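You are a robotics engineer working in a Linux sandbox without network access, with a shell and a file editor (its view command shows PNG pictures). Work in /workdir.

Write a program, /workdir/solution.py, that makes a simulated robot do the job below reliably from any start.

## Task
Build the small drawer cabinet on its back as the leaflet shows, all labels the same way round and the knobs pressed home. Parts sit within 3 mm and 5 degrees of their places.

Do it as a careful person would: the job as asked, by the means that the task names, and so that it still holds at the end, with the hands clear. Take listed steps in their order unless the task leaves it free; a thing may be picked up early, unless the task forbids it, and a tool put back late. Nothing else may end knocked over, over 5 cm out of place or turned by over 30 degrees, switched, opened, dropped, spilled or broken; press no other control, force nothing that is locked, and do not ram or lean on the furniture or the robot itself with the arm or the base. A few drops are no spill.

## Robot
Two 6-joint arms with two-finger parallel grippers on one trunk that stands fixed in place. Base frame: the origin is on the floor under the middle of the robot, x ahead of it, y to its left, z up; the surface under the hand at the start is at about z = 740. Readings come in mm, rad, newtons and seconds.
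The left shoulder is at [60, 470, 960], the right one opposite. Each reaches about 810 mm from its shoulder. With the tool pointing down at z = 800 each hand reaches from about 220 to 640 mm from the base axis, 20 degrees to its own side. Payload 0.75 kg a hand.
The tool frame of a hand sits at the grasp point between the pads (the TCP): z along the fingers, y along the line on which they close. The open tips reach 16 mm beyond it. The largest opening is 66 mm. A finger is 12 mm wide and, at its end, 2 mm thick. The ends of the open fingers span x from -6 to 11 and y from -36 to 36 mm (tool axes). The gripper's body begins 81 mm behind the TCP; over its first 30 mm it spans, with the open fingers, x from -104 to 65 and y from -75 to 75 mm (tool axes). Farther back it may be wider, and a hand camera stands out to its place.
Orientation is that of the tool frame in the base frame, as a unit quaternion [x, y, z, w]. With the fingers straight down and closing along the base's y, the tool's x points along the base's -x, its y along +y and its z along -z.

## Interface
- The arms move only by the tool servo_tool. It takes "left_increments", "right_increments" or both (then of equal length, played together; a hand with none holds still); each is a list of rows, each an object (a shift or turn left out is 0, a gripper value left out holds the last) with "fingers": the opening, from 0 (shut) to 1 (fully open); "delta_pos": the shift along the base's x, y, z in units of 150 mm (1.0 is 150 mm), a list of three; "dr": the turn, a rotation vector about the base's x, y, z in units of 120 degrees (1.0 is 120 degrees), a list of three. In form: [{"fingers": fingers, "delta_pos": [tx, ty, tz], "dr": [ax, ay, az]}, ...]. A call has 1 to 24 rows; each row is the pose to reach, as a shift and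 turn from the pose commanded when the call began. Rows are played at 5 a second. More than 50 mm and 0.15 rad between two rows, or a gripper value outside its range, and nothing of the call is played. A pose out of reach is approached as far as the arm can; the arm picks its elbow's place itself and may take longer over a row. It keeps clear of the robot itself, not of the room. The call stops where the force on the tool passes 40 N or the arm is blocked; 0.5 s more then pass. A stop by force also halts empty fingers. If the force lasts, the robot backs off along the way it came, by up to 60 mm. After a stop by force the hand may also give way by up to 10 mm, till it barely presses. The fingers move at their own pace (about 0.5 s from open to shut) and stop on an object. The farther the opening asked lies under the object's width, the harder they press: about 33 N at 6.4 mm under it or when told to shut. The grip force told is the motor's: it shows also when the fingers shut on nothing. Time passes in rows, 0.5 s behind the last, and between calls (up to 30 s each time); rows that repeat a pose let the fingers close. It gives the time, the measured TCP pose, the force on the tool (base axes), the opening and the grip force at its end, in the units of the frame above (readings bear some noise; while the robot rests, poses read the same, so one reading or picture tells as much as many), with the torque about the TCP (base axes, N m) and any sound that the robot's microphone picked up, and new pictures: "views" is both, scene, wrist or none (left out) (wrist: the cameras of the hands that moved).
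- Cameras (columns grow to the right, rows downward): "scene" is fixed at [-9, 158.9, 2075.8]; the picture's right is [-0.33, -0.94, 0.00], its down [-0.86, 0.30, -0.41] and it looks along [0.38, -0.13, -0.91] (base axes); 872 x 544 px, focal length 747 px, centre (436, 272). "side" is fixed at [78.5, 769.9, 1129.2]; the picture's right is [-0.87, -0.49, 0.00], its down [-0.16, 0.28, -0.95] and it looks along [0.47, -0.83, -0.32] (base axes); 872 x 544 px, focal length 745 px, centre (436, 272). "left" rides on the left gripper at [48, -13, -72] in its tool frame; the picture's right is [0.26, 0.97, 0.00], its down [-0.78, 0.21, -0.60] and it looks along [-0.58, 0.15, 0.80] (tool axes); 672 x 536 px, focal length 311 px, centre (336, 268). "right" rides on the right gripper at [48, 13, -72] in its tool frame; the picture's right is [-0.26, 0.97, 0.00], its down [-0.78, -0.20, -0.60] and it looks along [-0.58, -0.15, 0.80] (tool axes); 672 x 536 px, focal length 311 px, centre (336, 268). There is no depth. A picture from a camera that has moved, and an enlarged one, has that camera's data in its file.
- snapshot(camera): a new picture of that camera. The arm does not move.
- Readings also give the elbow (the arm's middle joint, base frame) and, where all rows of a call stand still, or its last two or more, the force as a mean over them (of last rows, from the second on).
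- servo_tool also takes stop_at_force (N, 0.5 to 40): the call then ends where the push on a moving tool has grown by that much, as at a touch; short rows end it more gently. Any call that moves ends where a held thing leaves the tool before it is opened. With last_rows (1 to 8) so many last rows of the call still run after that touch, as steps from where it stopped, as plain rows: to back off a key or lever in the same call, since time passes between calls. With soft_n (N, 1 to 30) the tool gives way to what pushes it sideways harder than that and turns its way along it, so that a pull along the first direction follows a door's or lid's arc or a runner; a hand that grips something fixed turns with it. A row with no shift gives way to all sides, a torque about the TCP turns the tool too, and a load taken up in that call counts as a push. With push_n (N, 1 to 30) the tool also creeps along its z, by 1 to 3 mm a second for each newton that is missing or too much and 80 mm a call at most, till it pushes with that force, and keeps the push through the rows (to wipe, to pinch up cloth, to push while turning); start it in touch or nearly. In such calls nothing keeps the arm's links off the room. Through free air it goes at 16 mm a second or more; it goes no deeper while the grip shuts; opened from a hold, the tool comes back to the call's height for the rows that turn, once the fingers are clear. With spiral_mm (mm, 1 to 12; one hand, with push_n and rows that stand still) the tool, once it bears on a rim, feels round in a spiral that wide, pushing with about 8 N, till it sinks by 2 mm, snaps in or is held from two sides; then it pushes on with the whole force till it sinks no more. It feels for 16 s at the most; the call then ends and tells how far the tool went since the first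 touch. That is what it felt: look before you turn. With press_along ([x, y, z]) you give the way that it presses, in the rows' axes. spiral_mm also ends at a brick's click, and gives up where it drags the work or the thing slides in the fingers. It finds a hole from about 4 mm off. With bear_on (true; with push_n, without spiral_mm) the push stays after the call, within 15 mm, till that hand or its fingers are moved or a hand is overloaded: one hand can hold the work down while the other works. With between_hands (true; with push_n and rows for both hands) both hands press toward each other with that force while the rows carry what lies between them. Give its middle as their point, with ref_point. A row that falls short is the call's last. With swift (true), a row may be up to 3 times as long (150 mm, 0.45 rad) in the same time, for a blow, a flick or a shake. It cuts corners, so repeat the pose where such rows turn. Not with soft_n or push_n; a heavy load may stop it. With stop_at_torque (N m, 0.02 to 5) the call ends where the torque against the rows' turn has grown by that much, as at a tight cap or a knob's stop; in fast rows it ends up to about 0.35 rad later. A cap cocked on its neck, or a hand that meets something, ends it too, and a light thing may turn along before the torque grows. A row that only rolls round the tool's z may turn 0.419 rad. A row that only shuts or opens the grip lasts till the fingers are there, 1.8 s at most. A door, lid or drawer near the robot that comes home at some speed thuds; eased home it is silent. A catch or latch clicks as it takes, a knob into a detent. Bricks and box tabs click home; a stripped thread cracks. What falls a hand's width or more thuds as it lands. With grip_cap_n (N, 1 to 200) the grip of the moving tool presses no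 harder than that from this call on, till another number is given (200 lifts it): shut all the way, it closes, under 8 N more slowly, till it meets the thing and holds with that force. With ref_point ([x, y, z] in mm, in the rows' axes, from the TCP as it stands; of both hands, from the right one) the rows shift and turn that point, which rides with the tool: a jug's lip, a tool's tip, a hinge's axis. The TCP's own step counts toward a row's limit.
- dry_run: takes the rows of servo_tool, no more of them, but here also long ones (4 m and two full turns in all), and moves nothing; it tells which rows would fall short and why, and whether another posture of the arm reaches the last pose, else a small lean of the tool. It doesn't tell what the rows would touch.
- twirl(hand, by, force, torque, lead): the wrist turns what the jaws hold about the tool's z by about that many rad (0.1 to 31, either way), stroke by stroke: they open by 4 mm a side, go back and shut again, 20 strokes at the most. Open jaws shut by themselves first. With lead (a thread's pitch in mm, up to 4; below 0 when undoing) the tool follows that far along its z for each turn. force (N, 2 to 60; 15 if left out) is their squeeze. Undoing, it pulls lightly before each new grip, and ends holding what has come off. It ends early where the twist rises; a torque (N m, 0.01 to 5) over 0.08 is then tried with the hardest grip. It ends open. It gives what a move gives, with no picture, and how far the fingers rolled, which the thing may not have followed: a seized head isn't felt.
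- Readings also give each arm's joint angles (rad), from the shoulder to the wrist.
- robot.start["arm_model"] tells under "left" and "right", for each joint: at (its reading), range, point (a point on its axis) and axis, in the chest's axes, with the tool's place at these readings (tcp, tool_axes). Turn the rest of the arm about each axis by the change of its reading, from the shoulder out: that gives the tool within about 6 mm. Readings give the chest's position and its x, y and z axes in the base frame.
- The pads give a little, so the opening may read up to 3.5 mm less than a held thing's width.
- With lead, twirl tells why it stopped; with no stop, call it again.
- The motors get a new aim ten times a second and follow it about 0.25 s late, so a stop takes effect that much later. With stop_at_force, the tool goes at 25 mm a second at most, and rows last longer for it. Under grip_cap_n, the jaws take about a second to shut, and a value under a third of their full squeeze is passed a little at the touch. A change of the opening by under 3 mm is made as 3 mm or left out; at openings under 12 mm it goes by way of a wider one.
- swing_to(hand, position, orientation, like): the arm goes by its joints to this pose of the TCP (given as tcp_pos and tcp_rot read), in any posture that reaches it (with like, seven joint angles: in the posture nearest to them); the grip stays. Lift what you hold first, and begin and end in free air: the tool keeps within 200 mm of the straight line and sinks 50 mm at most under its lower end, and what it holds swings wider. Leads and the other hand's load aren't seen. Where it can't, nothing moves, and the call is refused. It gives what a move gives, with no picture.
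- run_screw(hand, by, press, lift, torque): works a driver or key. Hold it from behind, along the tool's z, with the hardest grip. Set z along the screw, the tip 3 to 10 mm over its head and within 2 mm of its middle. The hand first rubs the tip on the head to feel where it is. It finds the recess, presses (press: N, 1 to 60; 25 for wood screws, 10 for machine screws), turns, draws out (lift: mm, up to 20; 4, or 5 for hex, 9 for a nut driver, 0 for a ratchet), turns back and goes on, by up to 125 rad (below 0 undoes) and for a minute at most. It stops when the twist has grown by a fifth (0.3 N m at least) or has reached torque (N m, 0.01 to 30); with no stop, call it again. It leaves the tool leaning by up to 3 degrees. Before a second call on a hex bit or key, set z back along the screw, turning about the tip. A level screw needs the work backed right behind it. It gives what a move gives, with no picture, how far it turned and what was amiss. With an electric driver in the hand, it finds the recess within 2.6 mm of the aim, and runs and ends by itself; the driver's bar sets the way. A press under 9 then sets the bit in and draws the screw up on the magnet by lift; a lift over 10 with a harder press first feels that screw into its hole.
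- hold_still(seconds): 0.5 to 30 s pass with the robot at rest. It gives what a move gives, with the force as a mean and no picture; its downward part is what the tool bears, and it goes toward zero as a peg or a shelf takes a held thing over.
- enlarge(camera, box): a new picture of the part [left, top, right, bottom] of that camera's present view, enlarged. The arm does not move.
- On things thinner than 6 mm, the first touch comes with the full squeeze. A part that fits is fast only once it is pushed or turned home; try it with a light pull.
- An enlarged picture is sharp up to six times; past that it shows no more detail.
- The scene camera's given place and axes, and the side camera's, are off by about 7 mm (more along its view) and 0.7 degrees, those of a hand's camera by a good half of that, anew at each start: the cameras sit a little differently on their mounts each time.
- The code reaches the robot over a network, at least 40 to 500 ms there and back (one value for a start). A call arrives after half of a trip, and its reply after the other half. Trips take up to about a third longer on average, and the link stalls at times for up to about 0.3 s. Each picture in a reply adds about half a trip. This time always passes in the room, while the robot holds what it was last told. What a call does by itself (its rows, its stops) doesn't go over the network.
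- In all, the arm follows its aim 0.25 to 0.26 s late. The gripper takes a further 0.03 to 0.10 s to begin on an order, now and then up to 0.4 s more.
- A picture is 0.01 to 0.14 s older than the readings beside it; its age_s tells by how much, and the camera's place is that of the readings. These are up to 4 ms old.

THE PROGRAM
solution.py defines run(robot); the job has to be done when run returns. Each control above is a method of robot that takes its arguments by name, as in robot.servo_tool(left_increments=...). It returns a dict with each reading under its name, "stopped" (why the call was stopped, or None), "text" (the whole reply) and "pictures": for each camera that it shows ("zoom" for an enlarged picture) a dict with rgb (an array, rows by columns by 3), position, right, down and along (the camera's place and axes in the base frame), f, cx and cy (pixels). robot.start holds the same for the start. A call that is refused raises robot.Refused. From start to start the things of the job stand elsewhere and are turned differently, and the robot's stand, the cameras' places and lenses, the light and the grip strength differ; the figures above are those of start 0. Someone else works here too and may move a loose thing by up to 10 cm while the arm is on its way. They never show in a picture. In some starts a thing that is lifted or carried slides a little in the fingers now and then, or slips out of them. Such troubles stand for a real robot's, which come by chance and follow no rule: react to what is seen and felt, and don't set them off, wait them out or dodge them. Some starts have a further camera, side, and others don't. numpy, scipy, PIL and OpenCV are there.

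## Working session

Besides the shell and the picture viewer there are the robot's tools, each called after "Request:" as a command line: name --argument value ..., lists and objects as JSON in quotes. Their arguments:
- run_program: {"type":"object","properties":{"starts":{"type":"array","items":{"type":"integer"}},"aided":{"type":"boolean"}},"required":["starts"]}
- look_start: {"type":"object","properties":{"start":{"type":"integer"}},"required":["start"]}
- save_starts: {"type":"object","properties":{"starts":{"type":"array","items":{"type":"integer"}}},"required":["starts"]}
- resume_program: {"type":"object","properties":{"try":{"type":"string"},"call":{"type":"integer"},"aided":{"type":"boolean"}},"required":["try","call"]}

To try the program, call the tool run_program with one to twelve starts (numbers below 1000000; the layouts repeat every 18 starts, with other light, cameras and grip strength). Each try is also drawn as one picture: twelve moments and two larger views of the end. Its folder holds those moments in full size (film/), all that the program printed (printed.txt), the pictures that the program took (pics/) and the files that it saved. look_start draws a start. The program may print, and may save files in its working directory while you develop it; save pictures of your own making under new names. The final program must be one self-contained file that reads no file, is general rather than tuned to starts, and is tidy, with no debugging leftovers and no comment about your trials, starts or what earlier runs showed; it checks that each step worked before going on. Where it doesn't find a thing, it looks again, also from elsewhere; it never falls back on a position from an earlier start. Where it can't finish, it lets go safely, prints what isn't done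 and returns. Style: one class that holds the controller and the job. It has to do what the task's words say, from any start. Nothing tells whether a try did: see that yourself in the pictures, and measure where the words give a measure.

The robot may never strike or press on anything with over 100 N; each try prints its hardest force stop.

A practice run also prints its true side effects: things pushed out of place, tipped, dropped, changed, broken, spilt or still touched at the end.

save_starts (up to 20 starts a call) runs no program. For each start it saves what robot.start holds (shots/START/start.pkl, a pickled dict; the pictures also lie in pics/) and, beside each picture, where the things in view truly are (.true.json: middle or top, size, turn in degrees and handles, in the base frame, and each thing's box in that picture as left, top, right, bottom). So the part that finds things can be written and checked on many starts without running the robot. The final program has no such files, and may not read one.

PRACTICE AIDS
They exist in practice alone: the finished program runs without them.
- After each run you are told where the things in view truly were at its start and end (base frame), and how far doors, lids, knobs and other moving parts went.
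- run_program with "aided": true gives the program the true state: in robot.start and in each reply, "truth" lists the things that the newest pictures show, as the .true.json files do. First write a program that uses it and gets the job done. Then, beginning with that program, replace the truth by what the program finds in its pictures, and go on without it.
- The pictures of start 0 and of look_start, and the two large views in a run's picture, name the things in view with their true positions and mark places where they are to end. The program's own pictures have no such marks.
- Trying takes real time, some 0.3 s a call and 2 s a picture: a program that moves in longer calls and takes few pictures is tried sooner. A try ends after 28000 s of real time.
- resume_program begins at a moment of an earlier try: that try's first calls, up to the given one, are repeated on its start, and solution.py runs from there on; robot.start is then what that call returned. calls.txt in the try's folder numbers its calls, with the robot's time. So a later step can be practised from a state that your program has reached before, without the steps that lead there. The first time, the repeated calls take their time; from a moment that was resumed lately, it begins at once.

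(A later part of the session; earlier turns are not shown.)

```bash
cd /workdir && cat p/f_hand.py
```

```text
    # ------------------------------------------------------------------------ taking hold

    def access(self, arm, thing, grips, poses=None, gone=(), more=NO_BOXES):
        """For each grip, the arm's ease and the hand's room in taking the thing up, where it is or at these poses."""
        tools = grips.takes
        starts = (self.world(thing) if poses is None else poses[:, None]) @ tools
        back, others = shift(z=-APPROACH), np.concatenate([self.obstacles(skip=[thing, *gone]), more])
        qs = self.angles(arm, np.array([starts, starts @ back, shift(z=0 if thing is self.board else 40) @ starts]))
        ease, hand = self.ease_along(arm, np.moveaxis(qs, 0, -2)), self.hand_boxes(grips.opening)
        own = np.minimum(gap(tools[:, None] @ (PALM if thing is self.board else hand), thing.shape.solid),
                         gap((tools @ back)[:, None] @ self.hand_boxes(FULL_OPENING), thing.shape.hull) - 2)
        room = np.where(ease > 0, own, 0)
        for boxes_of in (lambda some: self.arm_boxes(arm, qs[0][some], grips.opening),
                         lambda some: (starts[some] @ shift(z=-25))[:, None] @ hand,
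                         lambda some: grown(self.arm_boxes(arm, qs[1][some], FULL_OPENING), 2)):
            some = room > 1.5
            if some.any():
                room[some] = np.minimum(room[some], gap(boxes_of(some), others, 8.0))
        return np.where(room > 1.5, ease, -1), room

    def plan_grip(self, arm, thing, grips, ways, costs=0.0):
        """The best grip for taking the thing through one of these lists of poses, or None."""
        ease, room = np.ones((2, 1)) if thing is arm.held else self.access(arm, thing, grips)
        usable, others = np.nonzero(ease > 0)[0], self.obstacles(skip=[thing])
        if not len(usable) or not len(ways):
            return None

        def postures(ways, grip_poses):
            tools = ways @ grip_poses
            return self.angles(arm, np.concatenate([tools, tools[..., -1:, :, :] @ shift(z=-RETREAT)], -3))
        ways = np.asarray(ways)
        ease = np.minimum(ease[usable], np.transpose([self.ease_along(arm, postures(ways, T)) for T in grips.holds[usable]]))
        merit = (np.where(ease > 0, 2 * np.minimum(ease, 0.6) + 0.3 * ease, -np.inf) - np.reshape(costs, (-1, 1))
                 + 0.1 * room[usable] - grips.cost[usable])
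        best = Record(merit=-np.inf)
        for batch in np.array_split(np.argsort(-merit, None), merit.size // 40 + 1)[:150]:
            w, g = np.unravel_index(batch, merit.shape)
            if merit[w[0], g[0]] <= best.merit:
                break
            qs = postures(ways[w], grips.holds[usable[g], None])
            hands = np.concatenate([self.arm_boxes(arm, qs[:, :-1], grips.width), self.arm_boxes(arm, qs[:, -2:], grips.opening)], 1)
            room = gap(hands.reshape(len(w), -1, 4, 4), others, 8.0)
            values = np.where(room > 1.5, merit[w, g] + 0.1 * (room - 8), -np.inf)
            k = values.argmax()
            if values[k] > best.merit:
                best = Record(**vars(grips), arm=arm, thing=thing, hold=grips.holds[usable[g[k]]],
                              take=grips.takes[usable[g[k]]], way=w[k], merit=values[k], ease=ease[w[k], g[k]])
        return best if best.merit > -np.inf else None

    @staticmethod
    def as_held(arm):
        """The one grip that the hand has on its load."""
        T = inv(arm.held.local)[None]
        return Record(holds=T, takes=T, cost=np.zeros(1), width=arm.grip.width, opening=arm.grip.opening)

    @staticmethod
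    def best_of(plans):
        return max((plan for plan in plans if plan), key=lambda plan: plan.merit, default=None)

    def refit(self, view, thing):
        """Corrects a loose thing's pose from a near view. Tells whether it is there."""
        before = thing.local
        if thing.shape is KNOB:
            thing.local, thing.match = self.fit_knob([view], [self.paleness(view, thing)], before)
        else:
            self.best_fit([view], thing, [(before, freedom(3, 0.01, 2, 0.005), NEAR),
                                          (before, freedom(6, 0.02, 2, 0.005), WIDE)], 0.75)
        if thing.match < 0.6:
            thing.local = before
        return thing.match >= 0.6

    def take(self, grip):
        arm, thing, self.last_grip = grip.arm, grip.thing, grip
        arm.fingers, grip.origin = FULL_OPENING, thing.local
        self.travel(arm, self.angles(arm, self.world(thing) @ grip.take @ shift(z=-APPROACH)))
        if not self.refit(self.shoot(arm), thing):
            raise Setback(f"the {thing.name} is not where it was")
        grip.origin, T = thing.local, thing.local @ grip.take
        near = T @ shift(z=-grip.near)
        self.glide(arm, near, fingers=grip.opening)
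        self.settle(arm, near, tolerance=grip.tolerance)
        self.glide(arm, shift(z=-grip.sink) @ T, stride=4, free=False)
        if norm(at(arm.tool.local) - at(T)) > 4 + grip.sink:
            raise Setback(f"the fingers do not get round the {thing.name}")
        miss = twist(untwist(inv(arm.tool.local) @ T) * (1, 0, 1, 0, 1, 0))
        arm.grip = grip
        self.set_fingers(arm, 0)
        if not self.grips_it(arm):
            raise Setback(f"the fingers missed the {thing.name}")
        arm.held, thing.parent, thing.local = thing, arm.tool, miss @ inv(grip.hold)

    @staticmethod
    def grips_it(arm):
        return max(arm.grip.width - 4.5, 1.5) < arm.opening < arm.grip.width + 3

    def carry(self, arm, *poses, **options):
        """Moves the held thing along straight lines through these poses."""
        return self.glide(arm, *(T @ inv(arm.held.local) for T in poses), **options)

    def displace(self, arm, vector, **options):
        """Shifts the tool by this much, or as far as the arm reaches."""
        poses = pose(place=np.linspace(0, vector, 9)) @ arm.tool.local
        ease = self.ease(arm, self.angles(arm, poses))
        reached = np.cumprod(ease > min(ease[0] - 0.02, -0.1)).sum()
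        self.glide(arm, poses[reached - 1], **options)

    def lift(self, arm, height, **options):
        self.displace(arm, height * Z, **options)

    def lift_clear(self, arm, height, **options):
        """Lifts the load by this much, and further while it is still among other things."""
        self.lift(arm, height, **options)
        for _ in range(3):
            if gap(self.world(arm.held) @ arm.held.shape.hull[None], self.obstacles(arm))[0] < 2:
                self.lift(arm, 25, **options)

    def draw_back(self, arm, **options):
        self.displace(arm, -RETREAT * arm.tool.local[:3, 2], **options)

    def let_go(self, arm, parent=None):
        self.attach(arm.held, parent)
        arm.held = None
        self.set_fingers(arm, arm.grip.opening - 1)
        self.draw_back(arm)

    def bring(self, arm, T):
        """Carries the held thing through free air to this pose, arriving from above."""
        goals = self.angles(arm, shift(z=np.array([15, 8, 0])) @ T @ inv(arm.held.local))
        self.travel(arm, next((q for q in goals if self.ease(arm, q) > 0), goals[-1]))
        self.carry(arm, T, stride=3)

    # ------------------------------------------------------------------------ measuring at the cabinet

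    def cabinet(self):
        return [t for t in self.things if self.rides_on(t, self.board) and t.shape is not KNOB]

    def find_cabinet(self, view):
        """Corrects the board's pose from a view, as that hand's camera has it."""
        before = self.board.local
        for rounds, mm in (NEAR, 3), (WIDE, 10):
            self.board.local = before
            self.fit([view], self.cabinet(), [(self.board, freedom(mm, mm / 300, 1, 0.002))], rounds)
            if sum(t.shown * (t.match - 0.6) for t in self.cabinet()) >= 0:
                return
        self.board.local = before
        raise Setback("the cabinet is not where it was")

    def views_of(self, arm, points, count, **options):
        """Views of these points from directions that differ, each placed against the cabinet, and their close-ups."""
        centre, views, close_ups = points.mean(0), [], []

        def cost(qs, cameras):
            ways = (at(cameras) - centre) / norm(at(cameras) - centre)[:, None]
            alike = [ways @ (at(v.local) - centre) / norm(at(v.local) - centre) for v in views]
            return 0.2 * abs(qs - arm.q).sum(1) + 6 * np.max(alike + [np.full(len(qs), 0.6)], 0)
        for _ in range(count):
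            view = self.look(arm, points, azimuths=range(0, 360, 20), cost=cost, **options)
            if view:
                views.append(view)
                close_ups.append(self.shoot(arm, points))
                self.attach(close_ups[-1], view)
                self.fit([view], self.cabinet(), [(view, freedom(3, 0.008))])
        return views, close_ups

    def fit_held(self, views, thing):
        """Corrects the held thing's pose in the fingers, where it may have slid."""
        self.best_fit(views, thing, [(thing.local, freedom(2, 0.012), NEAR),
                                     (thing.local, np.array([6, 1, 6, 0.015, 0.08, 0.015]), WIDE)], 0.85)

    def watch(self, arm, place, way):
        """Measures the held part against the cabinet, and tells the frame that its way counts from."""
        thing, view = arm.held, self.shoot(arm)
        self.find_cabinet(view)
        if thing.shape is KNOB:
            return self.watch_knob(arm, view, self.named(place.drawer))
        if thing.shape.kind == "drawer":
            self.fit_held([view], thing)
        else:
            self.watch_panel(arm, view, self.board.local @ way.home @ shift(z=9 if thing.shape is SIDE else 89))
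        return self.board.local

    def watch_panel(self, arm, view, target):
        """A hand's own camera sees a thin part edge on, so the other hand's camera helps."""
        thing = arm.held
        rim = np.array([(x, y, 0) for x in np.linspace(-1, 1, 7) for y in (-1, 1)]) * (thing.shape.size / 2 + 1.5)
        points = np.concatenate([apply(self.world(thing), np.concatenate([rim, rim + Z * 40])), apply(target, rim)])
        views, close_ups = self.views_of(self.other(arm), points, 2, elevations=(20, 30, 40, 50),
                                         distances=(200, 240, 290), share=0.4)
        self.fit_held(views or [view], thing)
        self.fit(views + close_ups, [thing] + self.cabinet(),
                 [(thing, freedom(2, 0.008))] + [(v, freedom(1, 0.003)) for v in views], FINE)

    def watch_knob(self, arm, view, drawer):
        """Close-ups from both hands' cameras, each placed against the drawer's label and hole, tell where the peg is."""
        knob, front = arm.held, self.node(np.eye(4), drawer, shape=FRONT)
        own = self.shoot(arm, np.vstack([apply(self.world(front), FRONT.points), corners(KNOB, self.world(knob))]))
        self.fit([view, own], [drawer, front], [(drawer, freedom(1.5, 0.005, 1.5, 0.003))], WIDE)
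        points = np.vstack([apply(self.world(knob), CUBE * (7, 7, 4) + 4 * Z), apply(self.world(front), FRONT.points[::12] + Z)])
        _, close_ups = self.views_of(self.other(arm), points, 2, elevations=(25, 35, 45), distances=(150, 190, 240), share=0.6)
        for close_up in close_ups:
            self.fit([close_up], [drawer, front], [(close_up, freedom(1.5, 0.004))], WIDE)
        rolled = knob.local @ shift(z=19) @ turn(Y, np.array([0, 15, -15, 30, -30, 45, -45])) @ shift(z=-19)
        self.best_fit([own] + close_ups, knob, [(T, freedom(2.5, 0.05), WIDE) for T in rolled], 0.75)
        self.fit([own] + close_ups, [knob, front], [(node, freedom(1, 0.003)) for node in [drawer] + close_ups]
                 + [(knob, freedom(1, 0.02))])
        return self.world(drawer) @ inv(drawer.home)

    def misplacement(self, views, thing):
        """Measures a part in the cabinet, and tells how far its top corners are from its place."""
        starts = [(thing.home, np.array([1.5, 1, 3, 0.004, 0.02, 0.006]), NEAR)]
        if thing.shape is not KNOB:
            starts += [(shift(z=z) @ thing.home, np.array([2, 2, 6, 0.03, 0.05, 0.01]), WIDE) for z in (8, 22)]
        self.best_fit(views, thing, starts, 0.7)
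        if thing.match < 0.5:
            return np.inf
        return norm(corners(thing.shape, thing.local) - corners(thing.shape, thing.home))[1::2].max()

    def inspect(self, arm, thing, at_hand=True):
        """How far a part is from its place: as the hand that just left it sees it, and in doubt from two more sides."""
        arm.fingers = FULL_OPENING
        if at_hand:
            self.lift(arm, 40)
            view = self.shoot(arm)
            self.fit([view], [t for t in self.cabinet() if t is not thing], [(view, freedom(3, 0.008))])
            miss = self.misplacement([view], thing)
            if miss < 2.5:
                return miss
            thing.local = thing.home if miss > 30 else thing.local
        top = corners(thing.shape, self.world(thing), (1, 1, 1.05))[1::2]
        views, close_ups = self.views_of(arm, top, 2, elevations=(35, 45, 55), distances=(200, 250), share=0.7)
        return self.misplacement(views + close_ups, thing)

    # ------------------------------------------------------------------------ fitting parts in

    def lower_onto(self, arm, T):
        """Comes down the last bit through free air, exactly over this pose."""
        T = shift(z=-6) @ T
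        self.carry(arm, T, stride=3)
        self.settle(arm, T @ inv(arm.held.local), height=3)

    def lead_in(self, arm, place, way, board):
        """Leads the held part in, corner first. Tells whether it went down all the way."""
        thing, poses, corner = arm.held, board @ way.poses, way.corner
        forces = place.steps[:, 5:] * (*np.sign(corner[:2]), -1) @ (board @ way.home)[:3, :3].T
        aims = self.loaded(arm, poses @ inv(thing.local), apply(poses, corner)[:, 0], forces)
        self.lower_onto(arm, poses[0])
        for T, aim, leeway in zip(poses[1:], aims[1:], place.leeway[1:]):
            self.glide(arm, aim, stride=4 if norm(at(T) - at(self.world(thing))) > 30 else 2, free=False)
            if (apply(self.world(thing), corner) - apply(T, corner))[0, 2] > leeway:
                return False
        miss = at(self.world(thing)) - at(poses[-1])
        return miss[2] < 4.5 and (thing.shape is not KNOB or norm(miss[:2]) < 7)

    def latch_in(self, arm, way, board):
        """Swings the held panel into its housings and lowers it. Tells whether it went down all the way."""
        poses = board @ way.poses
        self.lower_onto(arm, poses[0])
        for stage, stride in (poses[1:2], 3), (poses[2:5], 2), (poses[5:-1], 0.5), (poses[-1:], 4):
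            self.carry(arm, *stage, stride=stride, free=False)
            if (at(self.world(arm.held)) - at(stage[-1]))[2] > 5:
                return False
        return True

    def insert(self, arm, place, chosen_way):
        """Puts the held part into its place. Each try is measured anew, and takes a way that suits the grip as it is."""
        thing, self.snapped, self.botched = arm.held, False, None
        costs = place.costs + 0.7 * (np.arange(len(place.ways)) != chosen_way)
        for attempt in range(6):
            ways = self.board.local @ np.array([way.poses for way in place.ways])
            plan = self.plan_grip(arm, thing, self.as_held(arm), ways, costs)
            chosen_way = plan.way if plan else chosen_way
            way, costs[chosen_way] = place.ways[chosen_way], costs[chosen_way] + 0.3
            self.bring(arm, ways[chosen_way, 0])
            measured = self.watch(arm, place, way)
            if thing.match < 0.5 or self.ease_along(arm, self.angles(arm, measured @ way.poses @ inv(thing.local))) < -0.12:
                continue
            board = measured @ shift(*self.random.normal(size=2) * 0.4 * max(attempt - 1, 0))
            self.lift(arm, 8, stride=3)
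            if self.latch_in(arm, way, board) if "panel" in thing.name else self.lead_in(arm, place, way, board):
                break
            self.lift(arm, (at(board @ way.poses[0]) - at(self.world(thing)))[2], stride=4, free=False)
        else:
            raise Setback(f"the {thing.name} does not go in")
        thing.place, thing.home = place, inv(self.board.local) @ measured @ way.home
        self.let_go(arm, self.board)
        thing.local = thing.home
        self.secure(arm, thing)

    def secure(self, arm, thing, at_hand=True):
        """Sees to it that a part that was let go at its place sits there."""
        if not (self.press_home(thing) if thing.shape is KNOB else self.press_down(arm, thing, at_hand)):
            self.botched = thing.place
            raise Setback(f"the {thing.name} does not sit in its place")
        thing.local = thing.home
        self.done.append(thing.place)

    def poise(self, spot, attempt):
        """Brings shut fingertips over this spot of the cabinet, as flat on as an arm can; a later attempt may take the other.

        Tells the arm, and the tool's pose on the spot.
        """
        point, options = apply(self.board.local, spot)[0], []
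        way, lean, roll = grid(range(0, 360, 30), (0, 3, 6, 10, 15, 22, 30), range(0, 360, 20))
        tools = flat(*point, way) @ turn(Y, lean) @ turn(Z, roll) @ turn(X, 180)
        lowest = np.clip(-tools[:, 2, :2] / 0.2, -1, 1) * TIP_HALF + (3, 0)
        tools = tools @ shift(*-lowest.T, -TIP)
        for arm in self.arms:
            qs = self.angles(arm, shift(z=np.array([[0], [35]])) @ tools)
            bend = abs(self.angles(arm, self.loaded(arm, tools, point, -5 * Z)) - qs[0]).sum(1)
            ease = self.ease_along(arm, np.moveaxis(qs, 0, -2))
            costs = lean / 12 + 5 * bend + 0.05 * abs(qs[0] - arm.q).sum(1) - 2 * np.minimum(ease, 0.3)
            if ease.max() > 0:
                k = np.where(ease > 0, costs, np.inf).argmin()
                options.append((costs[k], arm, tools[k]))
        if not options:
            raise Setback("no hand reaches there to press")
        _, arm, T = sorted(options, key=lambda option: option[0])[attempt // 2 % len(options)]
        arm.fingers = FULL_OPENING
        self.travel(arm, self.angles(arm, shift(z=35) @ T))
        self.find_cabinet(self.shoot(arm))
        T = pose(place=apply(self.board.local, spot)[0] - point) @ T
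        self.set_fingers(arm, 0)
        self.glide(arm, shift(z=9) @ T, stride=3)
        self.settle(arm, shift(z=9) @ T, TIP * Z[None], height=4.5)
        return arm, T

    def press(self, spot, forces, attempt, way_down=0.0):
        """Presses on a spot of the cabinet ever harder, until something snaps in or the fingers slip. Tells the arm."""
        arm, T = self.poise(spot, attempt)
        T, point = shift(z=-way_down) @ T, apply(self.board.local, spot - way_down * Z)[0]
        try:
            for force in forces:
                self.glide(arm, self.loaded(arm, T, point, -force * Z), stride=2 if force < 3 else 3, free=False)
                miss = at(arm.tool.local) - at(T)
                if self.snapped or norm(miss * (1, 1, miss[2] < 0)) > 7:
                    break
        except Setback as setback:
            print(f"In pressing, {setback}.")
        self.glide(arm, shift(z=12) @ arm.tool.local, stride=5, free=False)
        self.lift(arm, 30)
        return arm

    def press_down(self, arm, thing, at_hand):
        """Presses on the higher end of a part that stands proud of its place. Tells whether it sits there."""
        miss, self.snapped = self.inspect(arm, thing, at_hand), False
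        ends = np.outer((-0.3, 0, 0.3), X) * thing.shape.size[0] + (0, 0, thing.shape.size[2])
        for attempt in range(2):
            rises = (apply(thing.local, ends) - apply(thing.home, ends))[:, 2]
            if not 2.8 < miss < 30 or rises.max() < 1.5:
                break
            arm = self.press(apply(thing.local, ends[rises.argmax()])[0], (1, 5, 10), attempt, rises.max())
            thing.local = thing.home
            miss = self.inspect(arm, thing)
        return miss < 3.5

    def press_home(self, knob):
        """Presses on the knob's head until it snaps in. Tells whether it did."""
        for attempt in range(0 if self.snapped else 4):
            arm = self.press(apply(knob.home, 24 * Z)[0], (2, 8, 13, 17, 21, 25, 29, 33), attempt)
            if self.snapped or self.inspect(arm, knob) > 5:
                break
            knob.local = knob.home
        return self.snapped
```

```bash
cd /workdir && cat devkit.py; cat t/lg.py t/mkck.py; head -80 runs/051_start26/log.txt
```

```text
# ============================================================================ DEV ONLY
import pickle, time, os, traceback, glob
np.set_printoptions(precision=2, suppress=True, linewidth=200)
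LOGFILE = None
def note(*a):
    if LOGFILE:
        with open(LOGFILE, 'a') as f: print(*a, file=f)
    else: print(*a, flush=True)
class Spy:
    def __init__(s, robot, n=0):
        s.r, s.start, s.Refused, s.n, s.log, s.truth, s.clock = robot, robot.start, robot.Refused, n, [], {}, 0
        s.note(robot.start)
    def note(s, r):
        s.clock = r.get('clock', s.clock)
        if r.get('truth'): s.truth = r['truth']
    def __getattr__(s, name):
        def call(**kw):
            try: r = getattr(s.r, name)(**kw)
            except s.Refused as e: note(f'[{s.n}] REFUSED', name, str(e)[:200]); s.log.append(dict(n=s.n, name=name, refused=str(e), pics={})); raise
            s.n += 1; s.note(r)
            s.log.append(dict(n=s.n, name=name, r={k: v for k, v in r.items() if k not in ('pictures', 'arm_model')},
                              pics={c: {k: v for k, v in p.items() if k != 'rgb'} for c, p in r.get('pictures', {}).items()}))
            if r.get('stopped'): note(f'[{s.n}] STOPPED', r['stopped'])
            for line in r['text'].split('\n'):
                if line.strip() and line.split(':')[0] not in r and 'picture' not in line and 'truth' not in line and not r.get('stopped'): note(f'[{s.n}] text:', line[:200])
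            return r
        return call
def strip(v):
    d = dict(vars(v)); d.pop('smooth', None); d['rgb'] = cv2.imencode('.png', d['rgb'])[1]; d['local'] = d['local'] if d['parent'] is None else d['parent'].local @ d['local']; d['parent'] = None; return d
def unstrip(d):
    v = Record(**d); v.rgb = cv2.imdecode(d['rgb'], 1); v.smooth = cv2.GaussianBlur(v.rgb.astype(np.float32), (0, 0), 0.7); return v
def montage(name, ims, nc=2, sc=1.0):
    ims = [cv2.resize(i, None, fx=sc, fy=sc, interpolation=cv2.INTER_AREA) if sc != 1 else i for i in ims]
    h = max(i.shape[0] for i in ims); w = max(i.shape[1] for i in ims); W = np.zeros((h * ((len(ims) + nc - 1) // nc), w * nc, 3), np.uint8)
    for k, i in enumerate(ims): W[(k // nc) * h:(k // nc) * h + i.shape[0], (k % nc) * w:(k % nc) * w + i.shape[1]] = i
    cv2.imwrite(name, W[..., ::-1])
SHAPES = {k: v for k, v in list(globals().items()) if isinstance(v, Record) and hasattr(v, 'hull')}
class Pk(pickle.Pickler):
    def persistent_id(s, o):
        for k, v in SHAPES.items():
            if o is v: return ('shape', k)
        for k, v in enumerate(PLACES):
            if o is v: return ('place', k)
    def reducer_override(s, o):
        return NotImplemented
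class Upk(pickle.Unpickler):
    def persistent_load(s, p): return (SHAPES if p[0] == 'shape' else PLACES)[p[1]]
import builtins
def print(*a, **k):
    builtins.print(*a, **k)
    if LOGFILE and 'file' not in k: note('!!', *a)
class Dev(CabinetBuilder):
    def say(s, *a): note(f'[{s.robot.n} t={s.robot.clock:.0f}]', *a)
    def play(s, arm, path, *a, **k):
        q0=arm.q; r=CabinetBuilder.play(s, arm, path, *a, **k)
        if s.robot.log: s.robot.log[-1]['m']=dict(arm=arm.name,sent=arm.sent,read=arm.q-arm.offsets,q0=q0-arm.offsets,slack=arm.slack,aim=arm.aim-arm.offsets,held=bool(arm.held))
        return r
    def checkpoint(s, name, **extra):
        d = {k: v for k, v in vars(s).items() if k != 'robot'}; d['_n'] = s.robot.n; d['_x'] = extra; d['_truth'] = s.robot.truth
        with open(f'ck_{name}.pkl', 'wb') as f: Pk(f).dump(d)
    @classmethod
    def restore(cls, path, robot=None):
        s = cls.__new__(cls); s.__dict__.update(Upk(open(path, 'rb')).load())
        s.robot = Spy(robot, s._n) if robot else Record(n=0, clock=0, Refused=KeyError)
        if not (abs(s.room - WALL).max((1, 2)) < 1).any(): s.room = np.concatenate([s.room, WALL])
        s.moves = getattr(s, "moves", Counter()); s.botched = getattr(s, "botched", None); s.last_grip = getattr(s, "last_grip", None)
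        for t in s.things:
            if t.parent is s.board and not hasattr(t, 'place'): t.place = s.done[0]
        return s
    def draw(s, view, things=None, scale=1, screens=False):
        im = cv2.resize(view.rgb, None, fx=scale, fy=scale, interpolation=cv2.INTER_CUBIC)
        things = s.things if things is None else things
        solid = np.concatenate([s.world(t, view) @ t.shape.solid for t in list(s.things) + list(things)] + [view.screens])
        for t in things:
            e = s.edge_samples(view, t, solid, 3)
            if e:
                ok = (abs(e.place[:, 3]) < 1.3) & (e.weight[:, 3] > 0)
                for p, o in zip(s.project(view.lens, s.world(view), e.points), ok):
                    cv2.circle(im, tuple(int(((c + .5) * scale - .5) * 16) for c in p), 14, (255, 0, 255) if o else (0, 255, 255), -1, cv2.LINE_AA, 4)
        if screens:
            for box in apply(inv(s.world(view)) @ view.screens, CUBE):
                if box[:, 2].min() > 3:
                    p = box @ view.lens.T; cv2.polylines(im, [cv2.convexHull((p[:, :2] / p[:, 2:] * scale).astype(np.int32))], True, (255, 128, 0), 1)
        return im
D6 = np.array([1, 1, 1, 57.3, 57.3, 57.3])
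def six(A, B): return (untwist(inv(A) @ B) * D6).round(1)
class Full(Dev):
    """The job with a log line for each step and a checkpoint before each."""
    HOOK = None
    def ck(s, name):
        if not s.HOOK: s.checkpoint(f'{s.robot.n:04d}'); s.say('CK', name)
    def calibrate(s):
        if hasattr(s.right, 'table_hue'): return True
        Dev.calibrate(s); s.say('calibrated', len(s.sightings), [a.tips_sighting is not None for a in s.arms], at(s.board.local).round(), heading(s.board.local[:3, 0]).round()); s.ck('cal'); return True
    def survey(s):
        if s.table_edge is None: Dev.survey(s); s.tell()
        return True
    def survey_loose(s): Dev.survey_loose(s); s.tell()
    def tell(s): s.say('loose:', *[f"{t.name[:3]}({t.local[0,3]:.0f},{t.local[1,3]:.0f},{t.local[2,2]:.1f})" for t in s.loose('drawer', 'knob')])
    def place_board(s):
        if s.done: return True
        s.ck('board'); r = Dev.place_board(s); s.say('board', r, at(s.board.local).round(), heading(s.board.local[:3, 0]).round(), 'site', at(s.site).round(), heading(s.site[:3, 0]).round()); return r
    def mount_one(s, places):
        if not all(any(p is q for q in s.done) for p in places) and not any(a.held for a in s.arms): s.ck(f'{len(s.done)} done')
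        return Dev.mount_one(s, places)
    def take(s, g):
        T = s.world(g.thing); s.say('take', g.thing.name, g.arm.name, f'merit {g.merit:.1f} lean {np.degrees(np.arccos(np.clip(-(T @ g.take)[2, 2], -1, 1))):.0f}', at(T).round(), 'for', at(g.place.ways[g.way].home).round() if hasattr(g, 'place') else '-')
        try: Dev.take(s, g)
        finally: s.say('  taken: open', g.arm.opening, 'moved', six(T, s.world(g.thing)))
    def refit(s, view, t):
        T = t.local; r = Dev.refit(s, view, t); s.say('  refit', t.shape.kind, r, round(t.match, 2), six(T, t.local)); return r
    def fit_knob_tilt(s, views, T):
        r = Dev.fit_knob_tilt(s, views, T); s.say('  knob?', at(T).round(), len(views), 'views', at(r[0]).round(), 'tilt', tilt(r[0]).round(), round(r[1], 2)); return r
    def set_down(s, arm, T): s.say('set down', at(T).round(), T[:3, 2]); Dev.set_down(s, arm, T)
    def watch(s, arm, *a):
        b, t = s.board.local, arm.held.local; r = Dev.watch(s, arm, *a)
        s.say('  watch: board', six(b, s.board.local), 'held', six(t, arm.held.local), round(arm.held.match, 2), arm.held.shown); return r
    def lead_in(s, arm, place, way, board):
        r = Dev.lead_in(s, arm, place, way, board); s.say('  lead_in', r, six(board @ way.home, s.world(arm.held))); return r
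    def latch_in(s, arm, way, board):
        r = Dev.latch_in(s, arm, way, board); s.say('  latch_in', r, six(board @ way.home, s.world(arm.held))); return r
    def misplacement(s, views, t):
        r = Dev.misplacement(s, views, t); s.say('  misplaced', round(r, 1), round(t.match, 2), t.shown, six(t.home, t.local)); return r
    def press_home(s, knob):
        r = Dev.press_home(s, knob); s.say('  press', s.snapped); return r
    def recover(s, n): s.ck('RECOVER'); Dev.recover(s, n)
    def find_panel(s, g):
        try: Dev.find_panel(s, g)
        finally: s.say('  find_panel', round(g.thing.match, 2), at(g.thing.local).round(), tilt(g.thing.local).round())
    def poise(s, spot, k):
        b = s.board.local; arm, T = Dev.poise(s, spot, k); s.say('  pressing', at(T).round(), arm.name, 'lean', (180 - tilt(T)).round(), 'board', six(b, s.board.local)); return arm, T
    def check_cabinet(s): s.ck('check'); return Dev.check_cabinet(s)
PLACES = CARCASS + CELLS + HOLES
class Replay:
    """Plays the replies of an earlier try back."""
    class Refused(Exception): pass
    def __init__(s, folder, n):
        log = pickle.load(open(folder + '/log.pkl', 'rb')); files = sorted(glob.glob(folder + '/pics/*.png'), key=lambda f: int(os.path.basename(f).split('_')[0]))
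        for e in log[::-1]:
            for c in list(e['pics'])[::-1]: e['pics'][c]['file'] = files.pop()
        s.log, s.start = [e for e in log if e['n'] > n or e['n'] == n and 'refused' in e], {}
    def __getattr__(s, name):
        def call(**kw):
            if not s.log: raise EOFError
            e = s.log.pop(0); assert e['name'] == name, (e['n'], e['name'], name)
            if 'refused' in e: raise s.Refused(e['refused'])
            return dict(e['r'], pictures={c: dict(p, rgb=cv2.imread(p['file'])[..., ::-1].copy()) for c, p in e['pics'].items()})
        return call
def replay(folder, n, cls=None):
    d = (cls or Full).restore(f'{folder}/ck_{n:04d}.pkl', Replay(folder, n)); d.HOOK = True; return d
def views_from(folder, d, a, b, name=None):
    """The views of calls a..b of a try, with d's calibration."""
    out, last, keep = [], None, d.robot
    for e in Replay(folder, 0).log:
        if 'refused' in e: continue
        if 'left_tcp_pos' in e['r']: last = e['r']
        for c, p in e['pics'].items():
            if a <= e['n'] <= b:
                d.read(last); pic = dict(p, rgb=cv2.imread(p['file'])[..., ::-1].copy())
                arm = min(d.arms, key=lambda x: norm(at(x.tool.local) - p['position']))
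                d.robot = Record(snapshot=lambda camera: dict(pictures={camera: pic})); v = d.shoot(arm); v.n = e['n']
                if name in (None, arm.name): out.append(v)
    d.robot = keep
    return out
def run(robot):
    global LOGFILE
    LOGFILE = 'log.txt'
    d = Full.restore(RESUME, robot) if RESUME else Full(Spy(robot))
    try: experiment(d)
    except Exception: traceback.print_exc(limit=-3); d.say('FAILED'); d.checkpoint('fail')
    print('done', len(d.done), 'of 17; calls', d.robot.n, 'cpu', round(time.process_time()))
    pickle.dump(d.robot.log, open('log.pkl', 'wb'))
RESUME = None
import sys,pickle,numpy as np
np.set_printoptions(precision=1,suppress=True,linewidth=200)
run,a,b=sys.argv[1],int(sys.argv[2]),int(sys.argv[3]); last={}
for e in pickle.load(open(f'/workdir/runs/{run}/log.pkl','rb')):
    r=e.get('r',{}); ch=[]
    for k,t in enumerate(r.get('truth') or []):
        c=np.array(t['centre']); L=last.setdefault(t['name'],[])
        if not any(np.linalg.norm(c-o)<2 for o in L): L.append(c); ch.append(f"{t['name'][:9]}{c.round()}/{t.get('turn',t.get('turn_deg',''))}")
    if a<=e['n']<=b:
        m=e.get('m'); s=''
        if m: n=m['arm']; s=f"{n[0]} {np.array(r[n+'_tcp_pos'])} F{np.array(r[n+'_contact_force']).round()} o{r[n+'_opening']} lag{((m['sent']-m['read'])*1000).round()}"
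        print(e['n'],e['name'][:5],round(r.get('clock',0)),s,*ch)
"""mkck.py run from_ck method nth: replays from a checkpoint and saves one at the nth call of this method."""
import sys; sys.path.insert(0,'/workdir')
import lib
from lib import *
run,n,meth=sys.argv[1],int(sys.argv[2]),sys.argv[3]; nth=int(sys.argv[4]) if len(sys.argv)>4 else 1
d=replay('/workdir/runs/'+run,n); c=[0]; orig=getattr(Full,meth)
def hook(s,*a,**k):
    c[0]+=1
    if c[0]==nth:
        os.chdir('/workdir/runs/'+run); del s.HOOK; s.checkpoint(f'{s.robot.n:04d}x',args=a); print('saved',s.robot.n); sys.exit()
    return orig(s,*a,**k)
setattr(Full,meth,hook)
d.build()
!! Setback: the left camera does not find the board.
[45 t=127] CK RECOVER
!! Setback: the left camera does not find the board.
[87 t=250] CK RECOVER
!! Setback: the left camera does not find the board.
[129 t=376] CK RECOVER
!! Setback: the left camera does not find the board.
[173 t=504] CK RECOVER
!! Setback: the left camera does not find the board.
[215 t=621] CK RECOVER
!! Setback: the left camera does not find the board.
!! Stopped: too many setbacks in a row.
!! Not mounted: side, side, plain panel, plain panel, plain panel, slotted panel, upright, wide drawer, green drawer, blue drawer, red drawer, yellow drawer, knob, knob, knob, knob, knob
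!! done 0 of 17; calls 262 cpu 58
```

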